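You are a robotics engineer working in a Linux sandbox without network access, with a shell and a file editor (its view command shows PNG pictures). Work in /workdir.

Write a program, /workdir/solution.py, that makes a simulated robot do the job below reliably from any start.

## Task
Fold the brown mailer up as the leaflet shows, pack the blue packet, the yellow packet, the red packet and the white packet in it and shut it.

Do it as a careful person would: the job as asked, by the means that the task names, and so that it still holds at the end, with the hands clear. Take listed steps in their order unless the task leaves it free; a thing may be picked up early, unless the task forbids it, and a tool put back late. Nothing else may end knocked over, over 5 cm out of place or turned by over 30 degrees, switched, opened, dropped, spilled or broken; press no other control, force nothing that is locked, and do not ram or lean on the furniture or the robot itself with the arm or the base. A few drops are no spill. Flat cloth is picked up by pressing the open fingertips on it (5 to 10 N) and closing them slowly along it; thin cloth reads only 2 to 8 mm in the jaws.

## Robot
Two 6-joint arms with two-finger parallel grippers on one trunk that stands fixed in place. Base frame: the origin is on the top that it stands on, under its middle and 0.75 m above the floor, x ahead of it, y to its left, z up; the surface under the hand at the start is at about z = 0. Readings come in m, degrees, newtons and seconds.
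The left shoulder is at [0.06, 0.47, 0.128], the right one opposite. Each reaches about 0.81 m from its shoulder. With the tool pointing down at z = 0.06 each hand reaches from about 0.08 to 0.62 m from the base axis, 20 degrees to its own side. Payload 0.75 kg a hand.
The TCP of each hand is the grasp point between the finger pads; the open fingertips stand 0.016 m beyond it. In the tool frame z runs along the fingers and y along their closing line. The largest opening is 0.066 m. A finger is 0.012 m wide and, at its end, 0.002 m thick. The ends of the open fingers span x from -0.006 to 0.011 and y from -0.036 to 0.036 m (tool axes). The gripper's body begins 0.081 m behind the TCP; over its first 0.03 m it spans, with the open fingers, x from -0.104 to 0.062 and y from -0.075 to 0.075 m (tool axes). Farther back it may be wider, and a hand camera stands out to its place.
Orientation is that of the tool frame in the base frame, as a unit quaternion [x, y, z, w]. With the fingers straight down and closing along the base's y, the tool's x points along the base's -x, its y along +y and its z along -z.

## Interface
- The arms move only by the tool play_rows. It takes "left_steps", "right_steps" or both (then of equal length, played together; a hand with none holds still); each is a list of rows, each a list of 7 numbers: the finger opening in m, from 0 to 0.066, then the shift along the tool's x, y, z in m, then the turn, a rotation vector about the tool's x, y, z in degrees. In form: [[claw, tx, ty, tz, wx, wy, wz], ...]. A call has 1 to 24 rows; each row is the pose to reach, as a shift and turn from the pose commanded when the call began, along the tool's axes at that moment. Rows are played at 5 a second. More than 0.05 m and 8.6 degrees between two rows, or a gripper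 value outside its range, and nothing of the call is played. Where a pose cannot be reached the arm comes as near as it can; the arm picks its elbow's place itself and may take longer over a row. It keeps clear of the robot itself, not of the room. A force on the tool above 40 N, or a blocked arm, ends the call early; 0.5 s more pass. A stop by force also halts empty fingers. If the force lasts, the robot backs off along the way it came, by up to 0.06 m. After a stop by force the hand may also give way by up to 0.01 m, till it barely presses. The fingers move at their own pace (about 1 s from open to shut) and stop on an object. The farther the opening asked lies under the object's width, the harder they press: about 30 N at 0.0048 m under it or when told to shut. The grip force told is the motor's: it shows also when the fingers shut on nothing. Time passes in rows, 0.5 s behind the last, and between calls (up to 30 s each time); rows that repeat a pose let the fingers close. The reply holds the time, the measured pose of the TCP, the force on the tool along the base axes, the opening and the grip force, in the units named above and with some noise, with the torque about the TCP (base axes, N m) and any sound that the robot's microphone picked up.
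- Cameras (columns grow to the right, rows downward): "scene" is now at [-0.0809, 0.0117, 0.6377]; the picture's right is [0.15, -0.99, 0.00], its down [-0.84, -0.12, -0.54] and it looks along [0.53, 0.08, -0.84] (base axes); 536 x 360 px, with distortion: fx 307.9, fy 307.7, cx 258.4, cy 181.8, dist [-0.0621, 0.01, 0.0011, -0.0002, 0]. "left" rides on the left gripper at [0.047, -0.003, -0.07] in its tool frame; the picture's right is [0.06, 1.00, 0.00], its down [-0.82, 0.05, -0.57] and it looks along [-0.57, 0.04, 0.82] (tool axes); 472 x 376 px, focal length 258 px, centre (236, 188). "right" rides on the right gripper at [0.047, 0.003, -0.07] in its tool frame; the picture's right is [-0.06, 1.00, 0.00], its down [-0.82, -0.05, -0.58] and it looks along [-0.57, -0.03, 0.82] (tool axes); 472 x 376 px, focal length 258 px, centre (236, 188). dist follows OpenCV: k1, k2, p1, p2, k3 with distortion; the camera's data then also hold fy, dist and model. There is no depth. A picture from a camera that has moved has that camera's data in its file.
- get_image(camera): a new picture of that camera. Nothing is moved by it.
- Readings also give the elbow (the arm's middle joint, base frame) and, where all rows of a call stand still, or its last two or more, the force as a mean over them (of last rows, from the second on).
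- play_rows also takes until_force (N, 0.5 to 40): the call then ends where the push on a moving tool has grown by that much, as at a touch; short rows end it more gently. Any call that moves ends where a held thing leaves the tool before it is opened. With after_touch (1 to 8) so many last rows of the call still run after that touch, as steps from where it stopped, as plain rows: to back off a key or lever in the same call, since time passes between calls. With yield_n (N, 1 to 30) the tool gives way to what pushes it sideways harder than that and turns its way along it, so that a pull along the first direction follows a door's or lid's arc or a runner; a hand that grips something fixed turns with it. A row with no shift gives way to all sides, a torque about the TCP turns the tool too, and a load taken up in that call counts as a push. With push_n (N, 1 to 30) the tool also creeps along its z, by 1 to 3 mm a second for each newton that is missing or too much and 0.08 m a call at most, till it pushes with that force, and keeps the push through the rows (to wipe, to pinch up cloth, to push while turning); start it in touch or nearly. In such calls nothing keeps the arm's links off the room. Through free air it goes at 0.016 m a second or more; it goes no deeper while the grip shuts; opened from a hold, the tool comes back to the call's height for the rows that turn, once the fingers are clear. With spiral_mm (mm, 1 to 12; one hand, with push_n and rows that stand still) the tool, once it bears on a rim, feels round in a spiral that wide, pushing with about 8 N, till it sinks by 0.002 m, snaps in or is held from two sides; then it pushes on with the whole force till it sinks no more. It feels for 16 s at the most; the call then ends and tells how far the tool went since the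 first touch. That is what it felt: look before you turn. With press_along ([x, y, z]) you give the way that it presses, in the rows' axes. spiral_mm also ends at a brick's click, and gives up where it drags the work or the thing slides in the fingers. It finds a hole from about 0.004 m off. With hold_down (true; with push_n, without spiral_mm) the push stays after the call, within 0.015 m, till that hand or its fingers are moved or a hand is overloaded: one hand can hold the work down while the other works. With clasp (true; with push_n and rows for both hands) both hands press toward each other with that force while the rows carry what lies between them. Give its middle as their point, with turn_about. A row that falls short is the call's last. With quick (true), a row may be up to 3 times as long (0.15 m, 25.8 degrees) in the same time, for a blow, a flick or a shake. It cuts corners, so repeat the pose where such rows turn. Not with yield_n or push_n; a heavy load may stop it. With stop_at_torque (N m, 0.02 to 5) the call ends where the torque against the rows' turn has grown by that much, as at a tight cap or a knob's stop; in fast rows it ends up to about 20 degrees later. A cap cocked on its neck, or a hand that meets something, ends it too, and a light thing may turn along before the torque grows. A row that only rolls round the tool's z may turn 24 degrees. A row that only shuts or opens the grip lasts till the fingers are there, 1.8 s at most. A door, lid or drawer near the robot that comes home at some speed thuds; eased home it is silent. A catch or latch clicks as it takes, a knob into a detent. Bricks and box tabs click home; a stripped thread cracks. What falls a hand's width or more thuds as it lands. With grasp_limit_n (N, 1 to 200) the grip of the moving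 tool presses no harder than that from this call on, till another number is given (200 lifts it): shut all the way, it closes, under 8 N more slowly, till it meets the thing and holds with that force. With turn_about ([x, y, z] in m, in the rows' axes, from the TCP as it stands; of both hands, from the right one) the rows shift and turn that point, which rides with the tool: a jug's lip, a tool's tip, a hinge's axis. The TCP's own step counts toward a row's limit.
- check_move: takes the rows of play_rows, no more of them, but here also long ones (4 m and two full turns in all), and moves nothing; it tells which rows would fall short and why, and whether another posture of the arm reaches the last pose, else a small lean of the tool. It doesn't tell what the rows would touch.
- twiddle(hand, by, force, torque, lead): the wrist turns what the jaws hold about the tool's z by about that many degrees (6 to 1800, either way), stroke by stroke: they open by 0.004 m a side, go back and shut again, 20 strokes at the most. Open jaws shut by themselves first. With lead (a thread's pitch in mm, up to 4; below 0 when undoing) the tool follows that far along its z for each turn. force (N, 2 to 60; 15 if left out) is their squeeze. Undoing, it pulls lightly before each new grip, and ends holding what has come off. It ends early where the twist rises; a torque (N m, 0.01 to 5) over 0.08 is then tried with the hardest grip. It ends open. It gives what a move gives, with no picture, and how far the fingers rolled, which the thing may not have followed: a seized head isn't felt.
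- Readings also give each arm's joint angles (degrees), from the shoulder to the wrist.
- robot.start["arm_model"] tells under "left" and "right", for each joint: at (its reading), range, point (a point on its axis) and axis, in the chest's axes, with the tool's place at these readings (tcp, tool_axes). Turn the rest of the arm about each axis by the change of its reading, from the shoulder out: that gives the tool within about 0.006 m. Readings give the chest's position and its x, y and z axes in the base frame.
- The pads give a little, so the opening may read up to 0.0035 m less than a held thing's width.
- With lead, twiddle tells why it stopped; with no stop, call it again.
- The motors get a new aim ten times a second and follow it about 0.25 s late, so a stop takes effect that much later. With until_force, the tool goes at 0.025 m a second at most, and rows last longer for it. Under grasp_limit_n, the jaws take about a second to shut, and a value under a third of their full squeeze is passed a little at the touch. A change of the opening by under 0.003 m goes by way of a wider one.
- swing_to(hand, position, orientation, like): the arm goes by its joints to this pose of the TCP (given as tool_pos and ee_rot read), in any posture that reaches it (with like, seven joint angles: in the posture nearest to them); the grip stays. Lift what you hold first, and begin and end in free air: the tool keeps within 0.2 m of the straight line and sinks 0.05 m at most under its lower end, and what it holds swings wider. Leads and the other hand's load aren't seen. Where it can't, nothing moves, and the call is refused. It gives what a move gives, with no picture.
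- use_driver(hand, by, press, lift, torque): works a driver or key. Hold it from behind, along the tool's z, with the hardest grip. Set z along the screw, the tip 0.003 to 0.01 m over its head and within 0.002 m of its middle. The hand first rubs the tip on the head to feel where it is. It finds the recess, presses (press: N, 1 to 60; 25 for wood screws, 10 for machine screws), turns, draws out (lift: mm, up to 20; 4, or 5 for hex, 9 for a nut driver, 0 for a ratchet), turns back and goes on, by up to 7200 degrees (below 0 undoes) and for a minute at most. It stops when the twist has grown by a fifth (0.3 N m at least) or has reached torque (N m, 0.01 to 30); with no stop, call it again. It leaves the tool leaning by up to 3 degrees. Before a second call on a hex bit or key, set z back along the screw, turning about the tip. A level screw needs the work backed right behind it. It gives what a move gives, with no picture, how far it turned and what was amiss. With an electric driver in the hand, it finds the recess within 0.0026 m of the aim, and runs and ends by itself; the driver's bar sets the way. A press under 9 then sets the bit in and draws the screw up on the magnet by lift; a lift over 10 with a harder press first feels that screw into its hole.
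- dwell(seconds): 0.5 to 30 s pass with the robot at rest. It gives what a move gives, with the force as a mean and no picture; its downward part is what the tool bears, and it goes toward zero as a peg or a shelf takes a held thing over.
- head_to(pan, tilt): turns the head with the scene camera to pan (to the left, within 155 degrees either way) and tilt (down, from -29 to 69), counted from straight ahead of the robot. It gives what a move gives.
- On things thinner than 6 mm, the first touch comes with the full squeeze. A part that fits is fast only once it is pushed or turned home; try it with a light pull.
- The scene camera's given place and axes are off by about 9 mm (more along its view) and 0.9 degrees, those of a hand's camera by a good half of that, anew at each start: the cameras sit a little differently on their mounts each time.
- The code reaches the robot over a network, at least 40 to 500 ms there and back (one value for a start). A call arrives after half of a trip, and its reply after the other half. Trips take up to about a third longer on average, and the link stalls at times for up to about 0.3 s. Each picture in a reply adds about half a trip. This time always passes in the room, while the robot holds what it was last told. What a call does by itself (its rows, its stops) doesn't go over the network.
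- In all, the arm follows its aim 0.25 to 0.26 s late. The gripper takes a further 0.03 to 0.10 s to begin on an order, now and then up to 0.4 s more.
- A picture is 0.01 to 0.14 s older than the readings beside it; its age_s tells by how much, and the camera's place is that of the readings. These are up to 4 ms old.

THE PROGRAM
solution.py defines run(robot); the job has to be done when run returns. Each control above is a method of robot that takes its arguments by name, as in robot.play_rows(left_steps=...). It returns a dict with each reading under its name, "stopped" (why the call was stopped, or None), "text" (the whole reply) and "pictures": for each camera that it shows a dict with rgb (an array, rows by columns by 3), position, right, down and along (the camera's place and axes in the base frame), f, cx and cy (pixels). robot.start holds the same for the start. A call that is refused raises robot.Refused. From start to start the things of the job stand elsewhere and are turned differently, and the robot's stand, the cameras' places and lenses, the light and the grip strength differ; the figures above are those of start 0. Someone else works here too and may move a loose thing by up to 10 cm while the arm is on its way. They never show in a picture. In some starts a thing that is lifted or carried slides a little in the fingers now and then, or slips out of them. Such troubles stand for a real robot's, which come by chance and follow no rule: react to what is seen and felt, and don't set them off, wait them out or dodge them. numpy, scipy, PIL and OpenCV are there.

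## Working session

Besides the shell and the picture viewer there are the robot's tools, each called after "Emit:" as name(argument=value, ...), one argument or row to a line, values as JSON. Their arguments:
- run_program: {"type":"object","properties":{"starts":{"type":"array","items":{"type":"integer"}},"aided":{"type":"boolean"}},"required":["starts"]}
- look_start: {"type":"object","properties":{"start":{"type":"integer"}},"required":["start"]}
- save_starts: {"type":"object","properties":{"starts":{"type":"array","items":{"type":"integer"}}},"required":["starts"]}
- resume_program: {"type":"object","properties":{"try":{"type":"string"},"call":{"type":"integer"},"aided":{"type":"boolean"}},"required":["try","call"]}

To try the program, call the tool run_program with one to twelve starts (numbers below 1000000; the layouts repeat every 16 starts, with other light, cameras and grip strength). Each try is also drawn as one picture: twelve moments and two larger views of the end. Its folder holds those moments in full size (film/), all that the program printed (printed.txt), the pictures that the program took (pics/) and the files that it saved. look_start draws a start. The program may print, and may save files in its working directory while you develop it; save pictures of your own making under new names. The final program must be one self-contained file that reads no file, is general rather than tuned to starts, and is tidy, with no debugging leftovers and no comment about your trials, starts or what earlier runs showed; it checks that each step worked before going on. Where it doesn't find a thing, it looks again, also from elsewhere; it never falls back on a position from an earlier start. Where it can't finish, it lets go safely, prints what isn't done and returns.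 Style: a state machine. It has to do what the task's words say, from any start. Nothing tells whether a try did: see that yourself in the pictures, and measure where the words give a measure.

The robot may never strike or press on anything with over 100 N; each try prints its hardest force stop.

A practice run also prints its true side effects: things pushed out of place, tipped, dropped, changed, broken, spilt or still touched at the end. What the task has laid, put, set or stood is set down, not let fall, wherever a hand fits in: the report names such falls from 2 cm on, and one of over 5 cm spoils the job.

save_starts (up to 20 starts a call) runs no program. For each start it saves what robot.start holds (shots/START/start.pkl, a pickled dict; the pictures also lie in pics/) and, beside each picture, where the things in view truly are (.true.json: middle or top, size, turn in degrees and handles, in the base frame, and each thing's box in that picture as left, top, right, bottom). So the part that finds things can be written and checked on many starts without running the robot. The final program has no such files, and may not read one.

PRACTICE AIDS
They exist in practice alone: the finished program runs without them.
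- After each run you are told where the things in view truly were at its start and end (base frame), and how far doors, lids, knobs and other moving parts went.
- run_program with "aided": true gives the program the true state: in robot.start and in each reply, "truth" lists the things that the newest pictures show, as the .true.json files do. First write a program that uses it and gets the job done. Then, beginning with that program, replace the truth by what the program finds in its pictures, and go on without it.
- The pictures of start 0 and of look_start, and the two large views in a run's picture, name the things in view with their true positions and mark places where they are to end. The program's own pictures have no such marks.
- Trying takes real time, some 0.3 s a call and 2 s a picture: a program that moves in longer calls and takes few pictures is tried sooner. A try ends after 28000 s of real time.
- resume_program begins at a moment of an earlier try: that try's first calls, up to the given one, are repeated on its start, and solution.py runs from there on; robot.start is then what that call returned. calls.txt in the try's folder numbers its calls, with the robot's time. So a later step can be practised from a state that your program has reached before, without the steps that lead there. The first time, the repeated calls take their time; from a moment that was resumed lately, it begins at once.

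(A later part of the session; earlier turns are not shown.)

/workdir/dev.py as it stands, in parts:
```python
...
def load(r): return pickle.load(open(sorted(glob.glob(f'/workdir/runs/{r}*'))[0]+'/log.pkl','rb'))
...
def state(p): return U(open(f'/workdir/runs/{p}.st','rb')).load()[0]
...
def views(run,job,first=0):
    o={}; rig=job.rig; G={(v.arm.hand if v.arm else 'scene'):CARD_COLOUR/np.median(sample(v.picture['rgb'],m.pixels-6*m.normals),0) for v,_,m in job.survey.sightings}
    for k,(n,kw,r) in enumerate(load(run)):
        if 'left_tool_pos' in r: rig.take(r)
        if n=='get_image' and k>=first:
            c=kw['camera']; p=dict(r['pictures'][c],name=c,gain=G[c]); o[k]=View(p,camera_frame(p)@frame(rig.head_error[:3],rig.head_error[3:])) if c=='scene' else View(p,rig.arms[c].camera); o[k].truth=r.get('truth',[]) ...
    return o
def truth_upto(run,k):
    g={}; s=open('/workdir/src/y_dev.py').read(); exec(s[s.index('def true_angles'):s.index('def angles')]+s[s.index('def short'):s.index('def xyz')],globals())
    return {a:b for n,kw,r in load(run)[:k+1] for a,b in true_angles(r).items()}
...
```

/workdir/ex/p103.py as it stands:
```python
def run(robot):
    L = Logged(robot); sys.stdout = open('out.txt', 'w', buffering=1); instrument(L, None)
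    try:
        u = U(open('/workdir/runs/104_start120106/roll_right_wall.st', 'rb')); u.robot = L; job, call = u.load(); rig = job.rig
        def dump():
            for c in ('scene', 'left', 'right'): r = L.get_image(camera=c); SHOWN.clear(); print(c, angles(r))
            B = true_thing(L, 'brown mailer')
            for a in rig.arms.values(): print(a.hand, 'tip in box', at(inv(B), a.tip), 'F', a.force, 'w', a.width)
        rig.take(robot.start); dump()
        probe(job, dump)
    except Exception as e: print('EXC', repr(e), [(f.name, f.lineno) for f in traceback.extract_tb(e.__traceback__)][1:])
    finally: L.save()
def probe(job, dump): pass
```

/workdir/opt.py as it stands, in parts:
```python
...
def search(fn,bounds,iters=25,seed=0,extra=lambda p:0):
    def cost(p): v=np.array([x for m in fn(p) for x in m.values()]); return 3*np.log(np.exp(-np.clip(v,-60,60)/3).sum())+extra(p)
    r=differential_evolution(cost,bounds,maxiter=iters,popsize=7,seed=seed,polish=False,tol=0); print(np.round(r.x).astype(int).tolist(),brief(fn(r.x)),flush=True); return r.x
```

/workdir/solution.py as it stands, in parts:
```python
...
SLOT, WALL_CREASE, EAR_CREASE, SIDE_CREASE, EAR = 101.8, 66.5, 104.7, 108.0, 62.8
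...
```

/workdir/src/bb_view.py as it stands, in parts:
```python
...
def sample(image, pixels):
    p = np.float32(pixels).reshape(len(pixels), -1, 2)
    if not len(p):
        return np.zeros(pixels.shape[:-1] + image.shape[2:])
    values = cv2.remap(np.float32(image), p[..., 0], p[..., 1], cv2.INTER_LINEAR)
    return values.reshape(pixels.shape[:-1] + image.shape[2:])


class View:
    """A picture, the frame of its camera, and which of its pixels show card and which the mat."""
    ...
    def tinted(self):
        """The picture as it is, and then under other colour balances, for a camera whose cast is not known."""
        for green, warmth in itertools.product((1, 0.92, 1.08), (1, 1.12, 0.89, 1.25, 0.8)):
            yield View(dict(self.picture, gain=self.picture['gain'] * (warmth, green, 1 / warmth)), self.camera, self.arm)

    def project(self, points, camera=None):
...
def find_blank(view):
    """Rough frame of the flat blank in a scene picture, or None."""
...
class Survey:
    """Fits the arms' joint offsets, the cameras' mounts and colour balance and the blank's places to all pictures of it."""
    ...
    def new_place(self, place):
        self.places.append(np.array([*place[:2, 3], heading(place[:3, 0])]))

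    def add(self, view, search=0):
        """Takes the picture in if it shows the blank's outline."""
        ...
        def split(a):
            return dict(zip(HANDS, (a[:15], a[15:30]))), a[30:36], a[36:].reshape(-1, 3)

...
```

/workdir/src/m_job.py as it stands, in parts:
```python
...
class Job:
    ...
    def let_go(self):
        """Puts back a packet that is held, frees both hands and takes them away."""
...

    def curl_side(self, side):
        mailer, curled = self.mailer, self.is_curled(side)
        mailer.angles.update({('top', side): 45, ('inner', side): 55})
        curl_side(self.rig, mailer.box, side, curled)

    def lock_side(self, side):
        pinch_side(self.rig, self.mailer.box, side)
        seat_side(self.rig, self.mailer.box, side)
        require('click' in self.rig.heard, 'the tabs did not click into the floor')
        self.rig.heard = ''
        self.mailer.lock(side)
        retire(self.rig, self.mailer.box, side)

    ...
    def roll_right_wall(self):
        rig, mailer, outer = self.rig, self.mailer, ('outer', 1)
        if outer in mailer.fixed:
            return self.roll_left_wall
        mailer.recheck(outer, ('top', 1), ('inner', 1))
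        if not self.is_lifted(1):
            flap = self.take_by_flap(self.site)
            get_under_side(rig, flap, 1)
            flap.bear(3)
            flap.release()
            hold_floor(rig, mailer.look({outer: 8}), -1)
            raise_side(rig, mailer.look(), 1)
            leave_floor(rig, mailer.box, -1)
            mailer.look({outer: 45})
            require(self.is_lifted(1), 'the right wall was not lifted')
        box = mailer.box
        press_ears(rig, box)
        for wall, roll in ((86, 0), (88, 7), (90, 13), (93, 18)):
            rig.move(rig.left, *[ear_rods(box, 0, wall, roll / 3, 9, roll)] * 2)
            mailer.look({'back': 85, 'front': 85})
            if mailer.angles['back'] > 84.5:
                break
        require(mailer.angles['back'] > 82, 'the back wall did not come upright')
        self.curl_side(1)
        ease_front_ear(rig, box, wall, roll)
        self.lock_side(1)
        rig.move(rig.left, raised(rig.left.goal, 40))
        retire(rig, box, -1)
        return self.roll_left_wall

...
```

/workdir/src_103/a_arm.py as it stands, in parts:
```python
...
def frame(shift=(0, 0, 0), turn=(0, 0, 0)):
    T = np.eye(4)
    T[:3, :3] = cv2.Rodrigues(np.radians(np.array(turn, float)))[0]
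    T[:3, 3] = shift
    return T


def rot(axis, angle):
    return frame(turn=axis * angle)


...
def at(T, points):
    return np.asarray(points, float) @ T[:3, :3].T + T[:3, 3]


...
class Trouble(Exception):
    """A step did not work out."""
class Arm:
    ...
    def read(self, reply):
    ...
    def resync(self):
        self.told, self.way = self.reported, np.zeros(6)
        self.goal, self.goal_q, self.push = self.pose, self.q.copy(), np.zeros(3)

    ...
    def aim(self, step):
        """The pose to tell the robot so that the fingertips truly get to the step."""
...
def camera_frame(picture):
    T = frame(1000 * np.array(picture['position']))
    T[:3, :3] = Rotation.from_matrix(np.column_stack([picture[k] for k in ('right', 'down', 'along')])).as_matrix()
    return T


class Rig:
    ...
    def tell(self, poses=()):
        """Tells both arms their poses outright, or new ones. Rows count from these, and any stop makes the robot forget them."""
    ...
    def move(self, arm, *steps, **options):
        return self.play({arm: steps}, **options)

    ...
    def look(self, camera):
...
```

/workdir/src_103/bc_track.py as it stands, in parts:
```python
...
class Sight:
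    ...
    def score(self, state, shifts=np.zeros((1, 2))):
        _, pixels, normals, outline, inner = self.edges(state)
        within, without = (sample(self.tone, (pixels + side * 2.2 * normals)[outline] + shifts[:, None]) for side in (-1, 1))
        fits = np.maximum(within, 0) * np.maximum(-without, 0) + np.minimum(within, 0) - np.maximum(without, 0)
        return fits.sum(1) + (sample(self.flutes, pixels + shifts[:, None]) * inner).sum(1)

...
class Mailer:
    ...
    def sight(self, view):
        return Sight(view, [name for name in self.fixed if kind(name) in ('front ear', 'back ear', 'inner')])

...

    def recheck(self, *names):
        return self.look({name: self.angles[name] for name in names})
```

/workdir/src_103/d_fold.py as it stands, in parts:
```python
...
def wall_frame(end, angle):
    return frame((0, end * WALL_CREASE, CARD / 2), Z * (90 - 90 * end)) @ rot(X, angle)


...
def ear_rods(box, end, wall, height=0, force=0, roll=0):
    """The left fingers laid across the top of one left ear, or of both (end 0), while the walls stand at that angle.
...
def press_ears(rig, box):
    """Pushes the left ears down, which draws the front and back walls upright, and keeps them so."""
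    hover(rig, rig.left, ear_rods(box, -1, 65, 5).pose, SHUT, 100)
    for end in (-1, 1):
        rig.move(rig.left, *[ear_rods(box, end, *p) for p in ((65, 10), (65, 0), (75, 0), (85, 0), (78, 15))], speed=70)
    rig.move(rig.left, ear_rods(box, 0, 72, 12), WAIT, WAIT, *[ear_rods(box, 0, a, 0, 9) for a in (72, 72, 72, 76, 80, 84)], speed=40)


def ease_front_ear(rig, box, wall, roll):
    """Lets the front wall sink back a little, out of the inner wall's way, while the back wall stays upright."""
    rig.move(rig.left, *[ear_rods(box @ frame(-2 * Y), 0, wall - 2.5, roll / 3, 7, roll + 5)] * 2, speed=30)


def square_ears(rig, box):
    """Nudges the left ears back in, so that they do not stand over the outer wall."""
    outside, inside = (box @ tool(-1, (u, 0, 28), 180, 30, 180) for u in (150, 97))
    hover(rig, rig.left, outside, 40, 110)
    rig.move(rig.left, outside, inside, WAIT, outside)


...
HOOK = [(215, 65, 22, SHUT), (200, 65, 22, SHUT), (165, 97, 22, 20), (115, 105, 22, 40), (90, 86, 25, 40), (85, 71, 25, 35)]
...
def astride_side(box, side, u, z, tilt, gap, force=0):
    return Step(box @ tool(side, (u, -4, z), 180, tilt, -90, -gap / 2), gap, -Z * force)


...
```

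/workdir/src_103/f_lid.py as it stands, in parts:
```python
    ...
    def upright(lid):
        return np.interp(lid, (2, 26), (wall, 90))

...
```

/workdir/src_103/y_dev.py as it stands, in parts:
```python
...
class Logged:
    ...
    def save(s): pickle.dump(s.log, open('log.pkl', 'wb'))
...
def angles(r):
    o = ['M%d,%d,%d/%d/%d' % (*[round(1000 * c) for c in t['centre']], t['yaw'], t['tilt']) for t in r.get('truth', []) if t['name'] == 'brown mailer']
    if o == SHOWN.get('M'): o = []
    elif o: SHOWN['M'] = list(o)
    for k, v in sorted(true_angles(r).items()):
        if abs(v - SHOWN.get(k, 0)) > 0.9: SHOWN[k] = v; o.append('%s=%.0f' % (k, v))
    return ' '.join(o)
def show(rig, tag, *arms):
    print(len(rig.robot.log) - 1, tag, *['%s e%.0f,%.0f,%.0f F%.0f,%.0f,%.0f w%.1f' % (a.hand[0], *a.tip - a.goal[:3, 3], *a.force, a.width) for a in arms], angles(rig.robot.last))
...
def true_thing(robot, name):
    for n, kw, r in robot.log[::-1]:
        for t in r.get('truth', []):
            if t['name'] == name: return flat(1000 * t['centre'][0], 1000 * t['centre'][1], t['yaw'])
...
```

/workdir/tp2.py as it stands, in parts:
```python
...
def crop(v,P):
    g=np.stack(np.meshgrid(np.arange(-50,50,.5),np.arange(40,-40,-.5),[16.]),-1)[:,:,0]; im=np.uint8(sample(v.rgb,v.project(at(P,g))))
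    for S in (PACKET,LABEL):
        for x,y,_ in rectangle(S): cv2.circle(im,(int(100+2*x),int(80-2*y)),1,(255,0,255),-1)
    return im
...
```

View /workdir/v/a.png

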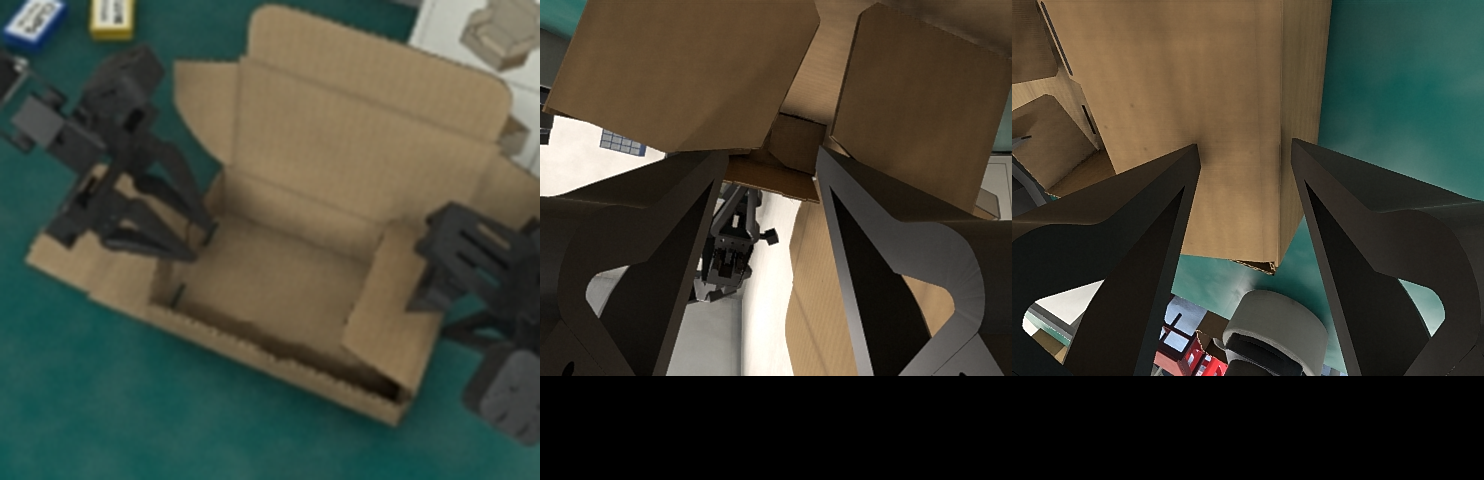

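```bash
cd /workdir && ls runs/*/log.pkl | tr '\n' ' '; df -h . | tail -1; cat > fw.py <<'E'
import re,sys,glob
for d in sorted(sum((glob.glob('runs/'+a+'*') for a in sys.argv[1:]),[])):
    A={}; o=[]; n=0
    for l in open(d+'/out.txt'):
        if 'LOOK' in l:
            if o: o.append('L'+''.join(re.findall(r' ([bf]w=\d+)',l)))
            continue
        if 'INSPECT' in l: continue
        A.update({k:int(v) for k,v in re.findall(r'(\w+)=(-?\d+)',l)})
        m=re.match(r'\d+ +\.(press_ears l|roll_right_wall l|curl_side r|ease_front_ear l|pinch_side r) \S+ F\S+,(\S+)',l)
        if m:
            n+=1
            if n>2: o.append('%s %d/%d'%(m[1][:2],A.get('bw',0),A.get('fw',0))+(' t%d'%A['rwt'] if A.get('rwt',0)>20 else '')+(' F'+m[2] if m[1][-1]=='l' else ''))
            if sum(x[:2]=='pi' for x in o)==2: break
    if o: print(d[5:8],d[14:].rjust(6),'|'.join(o))
E
python3 fw.py 089 091 092 093 096 099 104
```

```text
runs/005_start0/log.pkl runs/006_start0/log.pkl runs/007_start0/log.pkl runs/007_start11/log.pkl runs/007_start13/log.pkl runs/008_start0/log.pkl runs/008_start11/log.pkl runs/008_start16/log.pkl runs/008_start27/log.pkl runs/010_start0/log.pkl runs/010_start16/log.pkl runs/010_start32/log.pkl runs/010_start48/log.pkl runs/011_start0/log.pkl runs/011_start16/log.pkl runs/011_start32/log.pkl runs/012_start0/log.pkl runs/012_start16/log.pkl runs/012_start32/log.pkl runs/013_start0/log.pkl runs/013_start16/log.pkl runs/014_start16/log.pkl runs/015_start12/log.pkl runs/015_start2/log.pkl runs/015_start9/log.pkl runs/016_start12/log.pkl runs/017_start12/log.pkl runs/017_start13/log.pkl runs/018_start13/log.pkl runs/019_start0/log.pkl runs/019_start16/log.pkl runs/019_start32/log.pkl runs/019_start48/log.pkl runs/020_start0/log.pkl runs/021_start0/log.pkl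 runs/022_start0/log.pkl runs/023_start0/log.pkl runs/024_start0/log.pkl runs/025_start0/log.pkl runs/026_start0/log.pkl runs/027_start0/log.pkl runs/028_start0/log.pkl runs/029_start0/log.pkl runs/030_start0/log.pkl runs/031_start0/log.pkl runs/032_start0/log.pkl runs/033_start0/log.pkl runs/034_start0/log.pkl runs/035_start0/log.pkl runs/036_start0/log.pkl runs/037_start0/log.pkl runs/038_start0/log.pkl runs/039_start0/log.pkl runs/040_start0/log.pkl runs/041_start0/log.pkl runs/042_start0/log.pkl runs/043_start0/log.pkl runs/044_start0/log.pkl runs/045_start0/log.pkl runs/046_start0/log.pkl runs/047_start0/log.pkl runs/048_start0/log.pkl runs/049_start0/log.pkl runs/050_start0/log.pkl runs/051_start0/log.pkl runs/052_start0/log.pkl runs/053_start0/log.pkl runs/054_start0/log.pkl runs/055_start0/log.pkl runs/056_start0/log.pkl runs/057_start0/log.pkl runs/058_start0/log.pkl runs/059_start0/log.pkl runs/060_start0/log.pkl runs/061_start0/log.pkl runs/062_start0/log.pkl runs/063_start0/log.pkl runs/064_start0/log.pkl runs/065_start0/log.pkl runs/066_start0/log.pkl runs/067_start0/log.pkl runs/068_start0/log.pkl runs/069_start12/log.pkl runs/069_start13/log.pkl runs/069_start4/log.pkl runs/069_start8/log.pkl runs/070_start0/log.pkl runs/070_start12/log.pkl runs/070_start4/log.pkl runs/070_start8/log.pkl runs/071_start0/log.pkl runs/071_start13/log.pkl runs/071_start4/log.pkl runs/071_start8/log.pkl runs/072_start13/log.pkl runs/072_start4/log.pkl runs/073_start11/log.pkl runs/074_start13/log.pkl runs/075_start10/log.pkl runs/083_start3/log.pkl runs/084_start3/log.pkl runs/085_start3/log.pkl runs/087_start3/log.pkl runs/093_start133/log.pkl runs/099_start80063/log.pkl runs/099_start90063/log.pkl runs/100_start90063/log.pkl runs/101_start90063/log.pkl runs/102_start90063/log.pkl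 runs/104_start120021/log.pkl runs/104_start120106/log.pkl runs/104_start120174/log.pkl runs/105_start120106/log.pkl /dev/vda        252G  9.4G   72G  12% /
089     14 pr 84/86 F14|ro 85/88 F16|L|cu 85/88 t63|ro 83/84 t63 F-5|pi 85/85 t92|pi 84/84 t70
089     15 pr 86/89 F16|ro 87/91 F13|L|cu 87/91 t63|ro 83/87 t63 F-6|pi 85/87 t92|pi 84/84 t69
089     17 pr 86/89 F14|ro 88/91 F13|L|cu 88/91 t58|ro 84/87 t60 F-4|pi 85/87 t93|pi 84/86 t70
089     19 pr 85/90 F15|ro 87/92 F15|L|cu 87/92 t61|ro 83/87 t62 F-4|pi 85/87 t90|pi 84/85 t70
089     20 pr 85/90 F17|ro 87/92 F14|L|cu 87/92 t59|ro 83/87 t61 F-4|pi 85/87 t89|pi 84/87 t70
089     22 pr 84/89 F14|ro 86/90 F16|L|cu 86/90 t62|ro 83/86 t62 F-5|pi 85/86 t91|pi 84/84 t70
089     23 pr 86/88 F14|ro 88/90 F13|L|cu 88/90 t61|ro 84/85 t61 F-5|pi 85/85 t91|pi 84/84 t70
089     24 pr 85/86 F16|ro 87/89 F16|L|cu 87/89 t58|ro 83/84 t61 F-6|pi 84/84 t87|pi 84/84 t70
089     25 pr 85/88 F16|ro 87/90 F13|L|cu 87/90 t58|ro 83/85 t60 F-5|pi 85/85 t90|pi 84/84 t70
089     26 pr 85/89 F14|ro 87/91 F14|L|cu 88/91 t58|ro 83/87 t58 F-4|pi 85/87 t90|pi 84/85 t70
089     29 pr 84/89 F15|ro 85/91 F15|L|cu 85/91 t61|ro 83/86 t64 F-6|pi 85/87 t91|pi 84/85 t70
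089     43 pr 83/89 F16|ro 85/91 F15|L|cu 85/91 t61|ro 83/86 t61 F-5|pi 85/87 t91|pi 84/84 t70
091    128 pr 85/90 F15|ro 86/92 F17|L|cu 86/92 t63|ro 83/88 t64 F-4|pi 85/88 t91|pi 84/86 t70
091    130 pr 84/86 F16|ro 86/88 F17|L|cu 86/88 t60|ro 83/83 t60 F-2|pi 84/84 t77|pi 84/84 t69
091    131 pr 85/89 F15|ro 87/92 F15|L|cu 87/92 t61|ro 83/87 t61 F-5|pi 85/87 t91|pi 84/85 t70
091    132 pr 86/88 F15|ro 88/90 F15|L|cu 88/90 t64|ro 84/85 t64 F-4|pi 85/85 t94|pi 85/85 t70
091    133 pr 87/90 F13|ro 89/92 F14|L|cu 89/92 t59|ro 85/88 t61 F-5|pi 86/87 t98|pi 85/85 t70
091    134 pr 85/89 F15|ro 87/90 F15|L|cu 87/90 t59|ro 83/86 t59 F-3|pi 85/86 t89|pi 84/84 t70
091    136 pr 85/89 F13|ro 86/91 F13|Lfw=71|cu 86/91 t61|ro 83/87 t63 F-6|pi 85/87 t91|pi 84/85 t70
091    137 pr 84/89 F15|ro 85/90 F13|L|cu 85/90 t62|ro 83/86 t62 F-4|pi 85/87 t93|pi 84/84 t70
091    139 pr 85/89 F14|ro 86/91 F17|L|cu 86/91 t63|ro 84/88 t63 F-7|pi 85/87 t92|pi 84/85 t69
091    140 pr 84/87 F14|ro 85/89 F12|L|cu 85/89 t59|ro 83/84 t60 F-5|pi 85/85 t91|pi 84/84 t70
091    141 pr 84/88 F14|ro 85/91 F15|L|cu 85/91 t60|ro 83/85 t60 F-2|pi 86/86 t97|pi 84/84 t70
091    143 pr 84/82 F16|ro 86/84 F14|L|cu 86/84 t67|ro 84/84 t67 F-5|pi 85/84 t89|pi 84/84 t70
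092    130 pr 84/86 F16|ro 86/88 F17|L|cu 86/88 t60|ea 88/83 t66 F-0|pi 88/85 t92|pi 89/84 t69
093    133 pr 87/90 F13|ro 89/92 F14|L|cu 89/92 t59|ea 91/92 t66 F-6|pi 91/88 t98|pi 90/85 t70
096    208 pr 83/88 F15|ro 85/89 F13|L|cu 85/89 t62|ea 85/84 t64 F-3|pi 86/85 t93|pi 85/84 t70
096    210 pr 83/87 F16|ro 85/89 F14|L|cu 85/89 t59|ea 87/83 t59 F-3|pi 87/85 t90|pi 87/84 t70
096   4021 pr 86/88 F14|ro 87/90 F13|L|cu 87/90 t63|ea 88/84 t64 F-3|pi 88/85 t96|pi 87/85 t70
096   5012 pr 86/90 F13|ro 87/92 F15|Lfw=68|cu 87/92 t60|ea 87/87 t62 F-2|pi 87/87 t98|pi 87/86 t69
096   5029 pr 86/90 F17|ro 88/91 F12|L|cu 88/91 t61|ea 88/86 t62 F-2|pi 88/86 t98|pi 88/86 t71
096   6026 pr 86/89 F16|ro 88/91 F16|L|cu 88/91 t62|ea 89/87 t63 F-4|pi 89/86 t98|pi 89/85 t70
096   6044 pr 86/89 F15|ro 87/92 F15|L|cu 87/92 t66|ea 91/92 t66 F-2|pi 91/90 t98|pi 91/89 t69
099  80063 pr 86/88 F17|ro 88/91 F17|L|cu 88/91 t60|ea 88/84 t62 F-1|pi 88/86 t98|pi 88/85 t70
099  90063 pr 85/86 F14|ro 87/88 F14|L|cu 87/88 t63|ea 87/83 t65 F-0|pi 88/85 t91|pi 88/85 t69
104 120021 pr 85/87 F16|ro 86/89 F16|L|cu 86/89 t60|ea 86/83 t62 F1|pi 86/85 t90|pi 86/85 t70
104 120106 pr 85/84 F18|ro 87/86 F17|L|cu 87/86 t64|ea 88/83 t64 F-2|pi 88/85 t92|pi 89/84 t69
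104 120174 pr 86/89 F15|ro 88/92 F16|L|cu 88/92 t64|ea 89/87 t65 F-2|pi 89/87 t98|pi 89/85 t70
```

```bash
cd /workdir && cat > fw2.py <<'E'
import re,sys,glob
R=[]
for d in sorted(sum((glob.glob('runs/'+a+'*') for a in sys.argv[1:]),[])):
    A={}; o=[]; n=0; err=''
    for l in open(d+'/out.txt'):
        if 'LOOK' in l:
            m=re.search(r'err (\S+)',l); err=m[1] if m else ''; continue
        if 'INSPECT' in l: continue
        A.update({k:int(v) for k,v in re.findall(r'(\w+)=(-?\d+)',l)})
        if 'hover<press_ears' in l: pre=dict(A); n=1
        if n and re.match(r'\d+ +\.roll_right_wall l',l):
            R.append((A['fw'],A['bw'],'pre lfe %d lbe %d fw %d bw %d'%(pre['lfe'],pre['lbe'],pre['fw'],pre['bw']),'post lfe %d lbe %d rfe %d rbe %d'%(A['lfe'],A['lbe'],A['rfe'],A['rbe']),err,d[5:8]+d[13:])); break
for r in sorted(R): print(*r)
E
python3 fw2.py 089 091 096 099 104; python3 -c "
from PIL import Image
import glob
fs=['runs/103_start120106/pics/%s_scene.png'%n for n in (361,368,370)]
W=Image.new('RGB',(600*3,600))
for i,f in enumerate(fs): W.paste(Image.open(f).crop((200,110,350,260)).resize((600,600),Image.LANCZOS),(600*(i%3),600*(i//3)))
W.save('v/a.png')"
```

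```text
84 86 pre lfe 81 lbe 88 fw 70 bw 63 post lfe 82 lbe 92 rfe 87 rbe 85 -1.8,2.5,0.2 091t143
86 87 pre lfe 78 lbe 86 fw 71 bw 63 post lfe 80 lbe 88 rfe 87 rbe 85 3.1,-0.0,0.4 104t120106
88 85 pre lfe 78 lbe 88 fw 70 bw 64 post lfe 78 lbe 90 rfe 86 rbe 83 -1.8,4.6,1.0 089t14
88 86 pre lfe 77 lbe 84 fw 70 bw 61 post lfe 79 lbe 87 rfe 87 rbe 82 5.5,0.1,0.2 091t130
88 87 pre lfe 83 lbe 85 fw 71 bw 65 post lfe 85 lbe 90 rfe 89 rbe 85 -2.4,2.6,0.6 099t90063
89 85 pre lfe 78 lbe 86 fw 70 bw 63 post lfe 82 lbe 89 rfe 87 rbe 84 -2.4,-4.1,-0.6 096t208
89 85 pre lfe 78 lbe 87 fw 69 bw 64 post lfe 81 lbe 89 rfe 88 rbe 84 4.3,-0.6,-0.4 096t210
89 85 pre lfe 79 lbe 84 fw 70 bw 64 post lfe 79 lbe 87 rfe 87 rbe 84 -6.3,-0.9,0.7 091t140
89 86 pre lfe 79 lbe 82 fw 70 bw 65 post lfe 82 lbe 86 rfe 88 rbe 84 -3.8,1.4,0.6 104t120021
89 87 pre lfe 79 lbe 87 fw 70 bw 63 post lfe 79 lbe 89 rfe 86 rbe 85 -3.0,2.7,0.0 089t24
90 85 pre lfe 79 lbe 86 fw 69 bw 63 post lfe 80 lbe 87 rfe 86 rbe 85 -2.5,2.6,0.4 091t137
90 86 pre lfe 78 lbe 82 fw 68 bw 64 post lfe 80 lbe 84 rfe 86 rbe 85 -2.5,4.9,0.1 089t22
90 87 pre lfe 77 lbe 84 fw 70 bw 66 post lfe 80 lbe 88 rfe 87 rbe 83 -3.1,4.9,-0.2 091t134
90 87 pre lfe 78 lbe 84 fw 69 bw 64 post lfe 78 lbe 87 rfe 87 rbe 84 -2.2,2.1,0.7 089t25
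90 87 pre lfe 79 lbe 81 fw 70 bw 63 post lfe 81 lbe 85 rfe 89 rbe 85 -5.3,2.0,0.5 096t4021
90 88 pre lfe 78 lbe 89 fw 72 bw 66 post lfe 78 lbe 91 rfe 89 rbe 86 -4.4,-0.2,-0.6 091t132
90 88 pre lfe 79 lbe 85 fw 70 bw 66 post lfe 79 lbe 88 rfe 89 rbe 85 -8.4,-0.6,0.7 089t23
91 85 pre lfe 79 lbe 83 fw 70 bw 64 post lfe 80 lbe 86 rfe 87 rbe 86 -0.3,-1.1,0.5 091t141
91 85 pre lfe 79 lbe 84 fw 68 bw 65 post lfe 80 lbe 87 rfe 87 rbe 85 1.4,1.7,1.1 089t43
91 85 pre lfe 81 lbe 84 fw 68 bw 65 post lfe 81 lbe 90 rfe 87 rbe 84 -0.9,-1.1,-0.0 089t29
91 86 pre lfe 78 lbe 87 fw 71 bw 64 post lfe 76 lbe 89 rfe 88 rbe 86 3.3,1.8,0.7 091t139
91 86 pre lfe 81 lbe 86 fw 68 bw 65 post lfe 82 lbe 89 rfe 88 rbe 84 -2.6,2.3,0.6 091t136
91 87 pre lfe 78 lbe 84 fw 70 bw 64 post lfe 80 lbe 89 rfe 86 rbe 83 3.5,-0.3,0.3 089t26
91 87 pre lfe 78 lbe 84 fw 70 bw 64 post lfe 81 lbe 89 rfe 87 rbe 86 -2.6,3.7,0.2 089t15
91 88 pre lfe 77 lbe 87 fw 70 bw 63 post lfe 78 lbe 90 rfe 87 rbe 84 -2.9,4.0,0.3 099t80063
91 88 pre lfe 78 lbe 84 fw 70 bw 64 post lfe 79 lbe 87 rfe 87 rbe 85 -0.7,-1.8,-0.2 089t17
91 88 pre lfe 78 lbe 87 fw 70 bw 64 post lfe 79 lbe 90 rfe 87 rbe 85 3.0,-1.2,0.5 096t6026
91 88 pre lfe 80 lbe 84 fw 71 bw 65 post lfe 83 lbe 88 rfe 89 rbe 85 -4.1,1.0,0.8 096t5029
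92 86 pre lfe 77 lbe 86 fw 70 bw 63 post lfe 80 lbe 89 rfe 88 rbe 85 -1.6,-3.5,-0.8 091t128
92 87 pre lfe 76 lbe 87 fw 70 bw 64 post lfe 76 lbe 89 rfe 88 rbe 86 -4.1,0.2,-0.1 096t5012
92 87 pre lfe 78 lbe 86 fw 70 bw 63 post lfe 80 lbe 90 rfe 88 rbe 85 -3.4,-0.6,0.4 089t20
92 87 pre lfe 78 lbe 88 fw 71 bw 64 post lfe 78 lbe 90 rfe 88 rbe 86 -4.1,-1.9,-0.6 089t19
92 87 pre lfe 79 lbe 85 fw 70 bw 63 post lfe 81 lbe 89 rfe 87 rbe 86 -5.7,-1.4,-0.1 096t6044
92 87 pre lfe 80 lbe 86 fw 70 bw 64 post lfe 81 lbe 89 rfe 87 rbe 85 -2.9,-1.3,-0.3 091t131
92 88 pre lfe 79 lbe 87 fw 70 bw 65 post lfe 78 lbe 88 rfe 89 rbe 86 -2.6,3.4,1.0 104t120174
92 89 pre lfe 77 lbe 87 fw 72 bw 66 post lfe 75 lbe 88 rfe 88 rbe 86 -4.3,0.7,0.3 091t133
```

View /workdir/v/a.png

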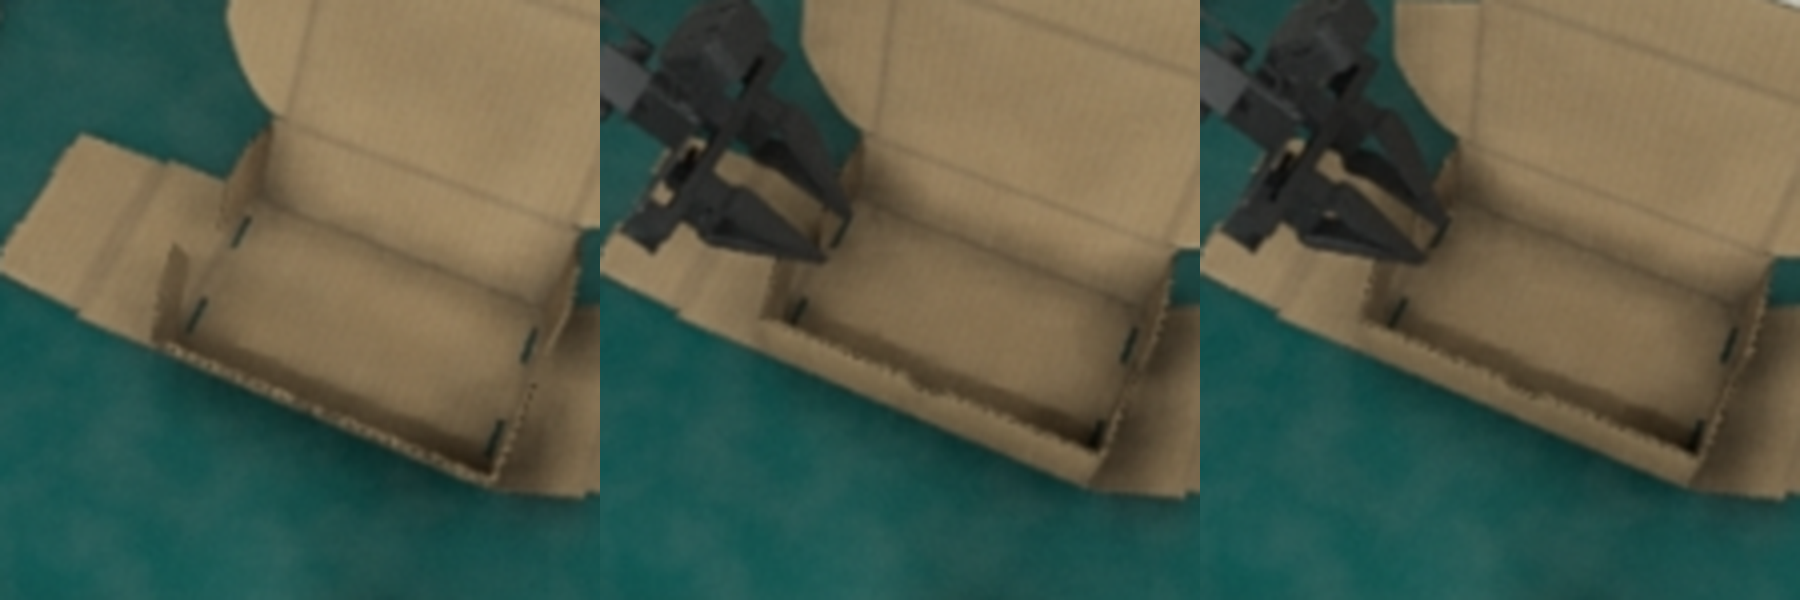

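```bash
cd /workdir && ls runs/091_start130 runs/089_start14 | tr '\n' ' '; ls runs/091_start130/pics | grep png | tail -22 | tr '\n' ' '; grep -E 'LOOK roll_right|STATE roll' runs/091_start130/out.txt | head -9 | cut -c1-60
```

```text
runs/089_start14: calls.txt film.png find_things.st out.txt printed.txt solution.py  runs/091_start130: calls.txt film.png find_things.st out.txt printed.txt solution.py 297 STATE roll_right_wall call 297 M237,83,2/-90/0
311 LOOK roll_right_wall q0 258,84,-90 err 13.7,0.9,-0.3 bw=
318 LOOK roll_right_wall q0 250,84,-89 err 5.5,0.0,0.3 rfe=8
325 LOOK roll_right_wall q0 250,84,-89 err 5.5,0.1,0.2 lfe=8
332 LOOK roll_right_wall q0 250,83,-89 err 5.5,-0.2,0.1
352 STATE roll_right_wall2 call 352 M247,80,2/-90/0 riw=64 r
360 LOOK roll_right_wall q0 252,79,-89 err 5.1,-0.4,0.0 fw=7
372 STATE roll_right_wall3 call 372 M247,86,2/-90/0 riw=64 r
380 LOOK roll_right_wall q0 252,86,-90 err 5.3,0.0,-0.2 row=ls: cannot access 'runs/091_start130/pics': No such file or directory
```

```bash
cd /workdir && ls -d runs/09*/pics runs/10*/pics | tr '\n' ' ' | sed 's/runs\///g; s/\/pics//g; s/_start/:/g'; ls runs/*/roll_right_wall.st | tr '\n' ' '; cat > fw3.py <<'E'
from dev import *
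import dev,sys
for run in sys.argv[1:]:
    job=state(run+'/roll_right_wall'); V=views(run,job); m=job.mailer
    L=[l for l in open(f'runs/{run}/out.txt')]
    ks=[int(l.split()[0]) for l in L if 'LOOK' in l]; a=[int(l.split()[0]) for l in L if 'STATE roll_right_wall ' in l][0]; b=[int(l.split()[0]) for l in L if '.curl_side' in l][0]; p=[int(l.split()[0]) for l in L if '.press_ears' in l][0]
    r=[int(l.split()[0]) for l in L if '.raise_side' in l][0]
    o=[]
    for k in [k for k in ks if a<k<b]:
        job.rig.look=lambda c:V[k]
        m.look({'back':85,'front':85} if k>p else {('outer',1):45} if k>r else {})
        A=truth_upto(run,k)
        if k>r: o.append('%d: f%.1f(%d) b%.1f(%d)'%(k,m.angles['front'],A['fw'],m.angles['back'],A['bw']))
    s=m.sight(V[k]); st=m.state; sc=[]
    for f in range(66,100,2): st[3]=f; sc.append(s.score(st)[0])
    print(run,*o,np.round(np.array(sc)-max(sc)).astype(int))
E
python3 fw3.py 099_start80063 099_start90063 104_start120021 104_start120106 104_start120174
```

```text
097:70000 097:70017 097:70034 097:70051 097:70068 097:70085 097:70102 097:70119 097:70136 097:70153 097:70170 097:70187 098:80012 098:80029 098:80046 098:80063 098:90012 098:90029 098:90046 098:90063 098:91004 098:91021 098:91038 098:91055 099:80063 099:90063 100:90063 101:90063 102:90063 103:120004 103:120021 103:120038 103:120055 103:120072 103:120089 103:120106 103:120123 103:120140 103:120157 103:120174 103:120191 104:120021 104:120106 104:120174 105:120106 runs/099_start80063/roll_right_wall.st runs/099_start90063/roll_right_wall.st runs/104_start120021/roll_right_wall.st runs/104_start120106/roll_right_wall.st runs/104_start120174/roll_right_wall.st 099_start80063 284: f68.4(70) b63.8(63) 291: f89.1(90) b89.2(88) [-76 -19 -30 -39 -60 -68 -68 -67 -61 -41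 -12   0  -1  -2  -3  -7 -19]
099_start90063 285: f67.8(71) b65.4(65) 292: f86.6(88) b87.4(86) [-66  -7 -20 -31 -52 -58 -58 -53 -36 -11   0  -3  -7 -11 -22 -36 -46]
104_start120021 279: f67.3(71) b66.3(66) 286: f87.4(89) b86.9(86) [-19  -5 -14 -23 -45 -52 -53 -48 -35 -14  -1   0  -3  -5 -10 -20 -30]
104_start120106 323: f67.3(71) b64.4(63) 330: f90.1(86) b87.9(87) [-69  -6 -20 -27 -46 -57 -49 -30  -8   0  -3  -3   0  -2 -12 -25 -35]
104_start120174 288: f67.6(70) b65.1(64) 295: f89.6(91) b88.4(87) [-73 -10 -24 -29 -52 -61 -62 -63 -61 -49 -25  -4   0  -3  -3  -6 -15]
```

```bash
cd /workdir && cat > fw4.py <<'E'
from dev import *
import dev,sys,json,copy,os
from PIL import Image
from multiprocessing import Pool
def pic(f,gain=np.ones(3)):
    p=json.load(open(f[:-4]+'.json')); p['rgb']=np.array(Image.open(f).convert('RGB')); p['gain']=np.array(gain); p['name']='scene'; return p
def one(d):
    calls=[l.split()[3] for l in open(d+'/calls.txt')]; F=[f for f in sorted(glob.glob(d+'/pics/*.png')) if '/000_' not in f]
    G=[k for k,c in enumerate(calls) if c=='get_image']
    if len(G)!=len(F) or '120021' in d and '103' in d: return []
    hands=[k for k,f in enumerate(F) if 'right' in f]; k0=hands[-1]
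    cand=[k for k in range(3,len(F)) if 'left' in F[k] and 'right' in F[k-3] and 'scene' in F[k-1] and 'scene' in F[k-2] and not any(c=='head_to' for c in calls[G[k-3]:G[k]])]
    if not cand: return []
    k0=cand[0]
    ks=[k for k in range(k0+4,k0+9) if G[k+1]-G[k]>17][0]; ks=[ks-1,ks] if G[ks]-G[ks-1]==2 else [ks]
    job=state('104_start120106/roll_right_wall'); m=job.mailer; m.angles['outer',1]=41
    p=pic(F[0]); v=View(p,camera_frame(p)); s=Survey(job.rig)
    for v in v.tinted():
        B=find_blank(v)
        if B is not None: s.new_place(B); s.add(v); break
    o=[]
    for k in ks:
        p=pic(F[k],job.rig.gains['scene']); v=View(p,camera_frame(p)); job.rig.look=lambda c:v
        for _ in range(2): m.look({'back':85,'front':85})
        o.append((d[5:8]+':'+d[14:],p,m.box.copy(),dict(m.angles)))
    return o
if __name__=='__main__':
    R=sum(Pool(2).map(one,sorted(glob.glob('runs/09[789]*')+glob.glob('runs/10[34]*'))),[])
    pickle.dump(R,open('fw.pkl','wb')); print(len(R))
E
time python3 fw4.py; cat > fw5.py <<'E'
from dev import *
R=pickle.load(open('fw.pkl','rb')); T=[]
A=np.arange(62,104,.25)
for name,p,box,ang in R:
    v=View(p,camera_frame(p))
    P=np.array([at(box@wall_frame(-1,a),[(u,62.8,0) for u in np.arange(-100,101,1.)]) for a in A[::-1]])
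    im=np.ascontiguousarray(np.uint8(np.clip(sample(v.rgb,v.project(P))*1.3,0,255)))
    y=int((A[-1]-ang['front'])*4); cv2.line(im,(0,y),(12,y),(255,0,0),1); cv2.line(im,(188,y),(200,y),(255,0,0),1)
    cv2.putText(im,'%s %.0f/%.0f'%(name,ang['back'],ang['front']),(2,162),0,.45,(255,255,255),1); T.append(im)
T+=[T[0]*0]*(-len(T)%8)
cv2.imwrite('v/a.png',np.vstack([np.hstack(T[i:i+8]) for i in range(0,len(T),8)])[...,::-1])
E
python3 fw5.py
```

```text
41
real	2m27.867s
user	4m15.852s
sys	0m19.333s
```

View /workdir/v/a.png

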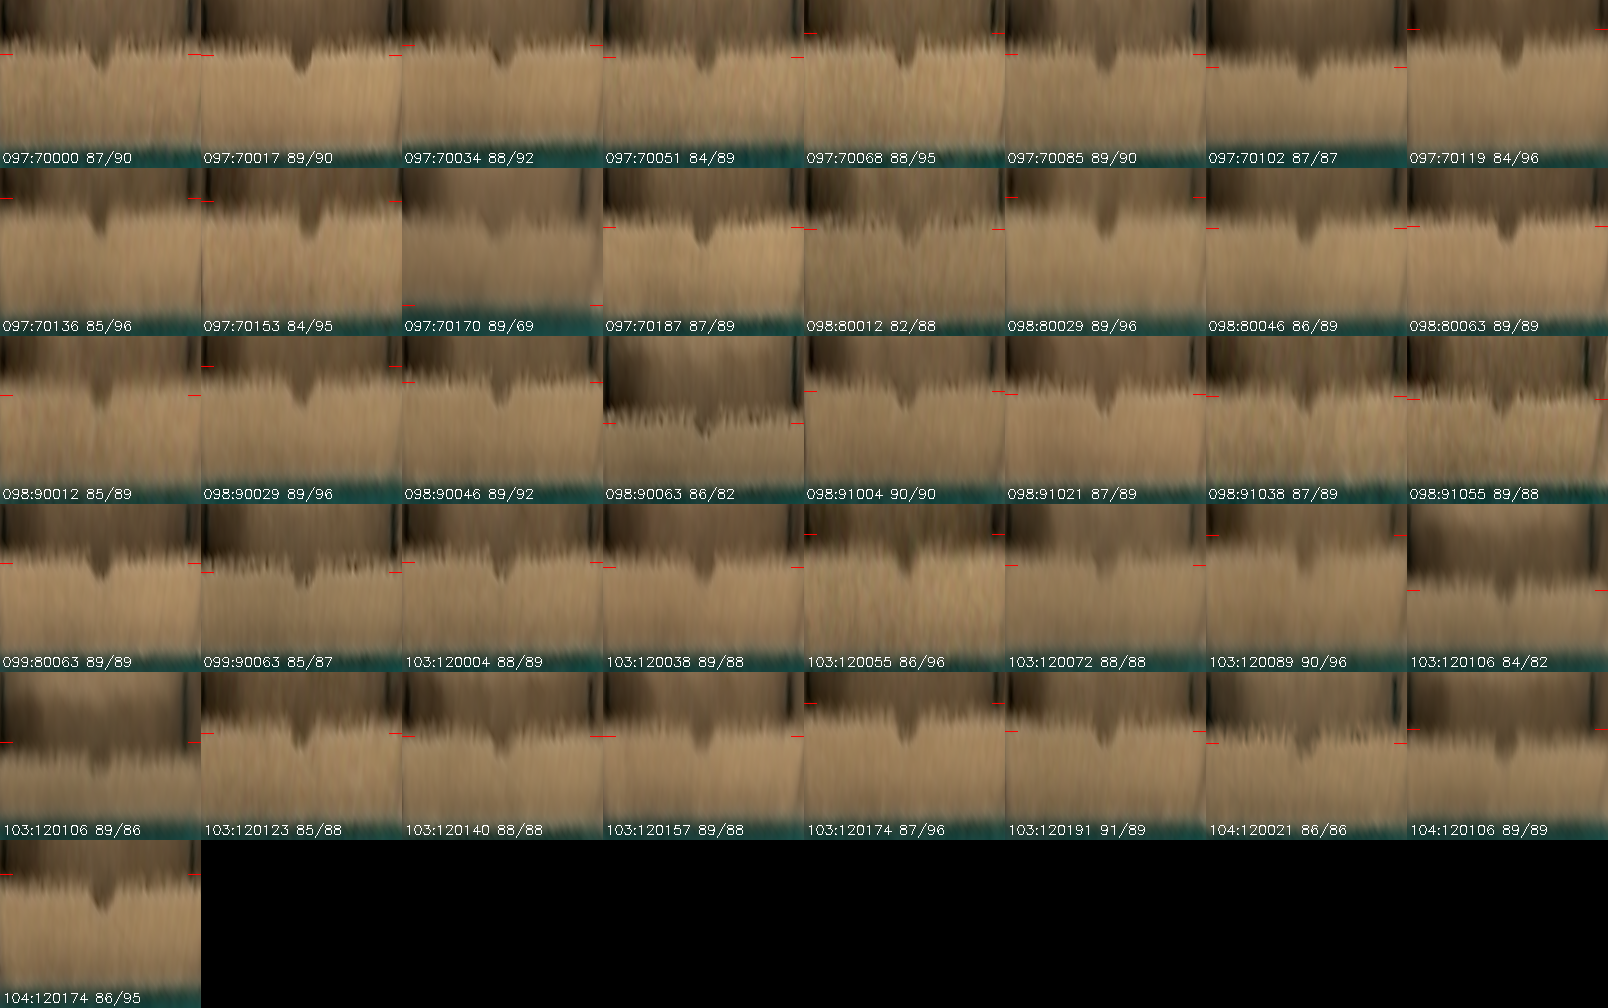

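```bash
cd /workdir; cat > fw6.py <<'E'
from dev import *
R=pickle.load(open('fw.pkl','rb')); o=[]
for name,p,box,ang in R:
    v=View(p,camera_frame(p))
    angles=np.arange(72,100,.5)
    rim=[(u,EAR,0) for u in range(-70,71,2) if abs(u)>15]
    light=sample(v.rgb[...,0],v.project(np.array([at(box@wall_frame(-1,a),rim) for a in angles]))).mean(1)
    drop=light[:-4]-light[4:]; k=drop.argmax(); rest=np.delete(drop,np.arange(max(k-7,0),min(k+8,len(drop)))).max()
    o.append((angles[2+k],name,drop[k],rest))
for a,n,d,r in sorted(o): print('%s %.1f d%.0f/%.0f'%(n,a,d,r),end=' | ')
print('\ntrue: 099:80063 90.5, 099:90063 88, 104:120021 89, 104:120106 86, 104:120174 91.5')
E
python3 fw6.py
```

```text
098:90063 82.0 d13/11 | 103:120106 83.0 d14/3 | 103:120106 84.0 d15/3 | 104:120106 86.5 d16/5 | 104:120021 87.0 d17/8 | 099:90063 87.5 d18/9 | 097:70102 88.0 d21/11 | 103:120140 88.0 d18/7 | 098:91055 88.5 d22/5 | 098:80012 89.0 d14/6 | 103:120157 89.0 d16/8 | 097:70170 89.5 d10/4 | 099:80063 89.5 d25/9 | 103:120038 89.5 d19/6 | 097:70187 90.0 d25/7 | 098:91021 90.0 d19/4 | 098:91038 90.0 d18/5 | 103:120004 90.0 d20/7 | 103:120072 90.0 d13/5 | 103:120123 90.0 d19/8 | 097:70051 90.5 d21/8 | 097:70085 90.5 d18/6 | 098:80046 90.5 d19/6 | 098:80063 90.5 d26/8 | 103:120191 90.5 d16/4 | 097:70000 91.0 d22/6 | 097:70017 91.0 d29/8 | 098:90012 91.0 d14/6 | 098:91004 91.0 d17/3 | 103:120055 91.0 d19/10 | 097:70068 91.5 d24/7 | 104:120174 91.5 d20/8 | 097:70034 92.0 d22/5 | 097:70153 92.0 d20/8 | 098:90029 92.0 d18/7 | 098:90046 92.0 d22/5 | 103:120089 92.0 d12/4 | 103:120174 92.0 d20/7 | 097:70119 92.5 d20/7 | 097:70136 92.5 d19/6 | 098:80029 92.5 d14/5 | 
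true: 099:80063 90.5, 099:90063 88, 104:120021 89, 104:120106 86, 104:120174 91.5
```

```bash
cd /workdir && python3 - <<'E'
p='src/d_fold.py'; s=open(p).read()
old=s[s.index("def ease_front_ear"):s.index("def square_ears")]
new='''def bear_on_ears(rig, box, wall, roll, lead, force=9):
    """Shifts the fingers on the left ears; the front wall is to stand steeper than the back wall by the lead."""
    rig.move(rig.left, *[ear_rods(box @ frame(0.4 * lead * Y), 0, wall + lead / 2, roll / 3, force, roll - lead)] * 2, speed=30)


'''
s=s.replace(old,new); open(p,'w').write(s)
p='src/bc_track.py'; s=open(p).read()
s=s.replace('''    def recheck(self, *names):''','''    def look_at_walls(self):
        """Measures the back and front walls when they are nearly upright. The front one ends where the floor's shade begins."""
        self.look({'back': 85, 'front': 85})
        view, angles = self.rig.look('scene'), np.arange(72, 100, 0.5)
        rim = [(u, EAR, 0) for u in range(-70, 71, 2) if abs(u) > 15]
        light = sample(view.rgb[..., 0], view.project([at(self.box @ wall_frame(-1, a), rim) for a in angles])).mean(1)
        self.angles['front'] = angles[2 + np.argmax(light[:-4] - light[4:])]
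        return self.angles['back'], self.angles['front']

    def recheck(self, *names):''')
open(p,'w').write(s)
p='src/m_job.py'; s=open(p).read()
old=s[s.index("        box = mailer.box\n        press_ears"):s.index("        self.lock_side(1)")]
new='''        box = mailer.box
        wall, roll, lead = self.stand_walls(box)
        self.curl_side(1)
        slack = np.clip(mailer.angles['front'] - 86, 0, 5)  # a front wall past upright is in the inner wall's way
        bear_on_ears(rig, box, wall, roll, lead - slack, 9 - 0.4 * slack)
'''
s=s.replace(old,new)
s=s.replace('''    def curl_side(self, side):''','''    def stand_walls(self, box):
        """Presses the left ears until the back and front walls stand upright. Returns how the fingers bear on them then."""
        press_ears(self.rig, box)
        wall, roll, lead = 86, 0, 0
        for least in (84.5, 84.5, 84.5, 84, 82):
            bear_on_ears(self.rig, box, wall, roll, lead)
            back, front = self.mailer.look_at_walls()
            if back > least and front > least + 1:
                return wall, roll, lead
            if back <= least:
                wall, roll = wall + 2, roll + 6.5 * (front > 88)
            lead += np.clip(86 + 2 * (back > least) - front, 0, 4)
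        raise Trouble('the front and back walls did not come upright')

    def curl_side(self, side):''')
open(p,'w').write(s)
E
cat > ex/p103b.py <<'E'
def probe(job, dump):
    rig, m = job.rig, job.mailer
    T = true_thing(rig.robot, 'brown mailer'); box = m.box = frame((3.2, -.3, 0)) @ T @ rot(Z, .4)
    m.angles.update({('outer', 1): 41, ('top', 1): 45, ('inner', 1): 55, 'back': 87, 'front': 85})
    for arm in rig.arms.values(): arm.resync()
    rig.left.told = rig.left.aim(ear_rods(box @ frame(-2 * Y), 0, 85.5, 7 / 3, 7, 12))
    rig.right.told = rig.right.aim(astride_side(box, 1, *HOOK[-1])); rig.tell(); show(rig, 'told', rig.left, rig.right)
    try: job.lock_side(1)
    except Trouble as t: print(t)
    job.let_go(); dump(); job.find_things = job.roll_right_wall; job.roll_left_wall = None; job.run()
TRIES=2
E
./mk.sh "$(cat ex/p103.py ex/p103b.py)"
```

```text
(no output)
```

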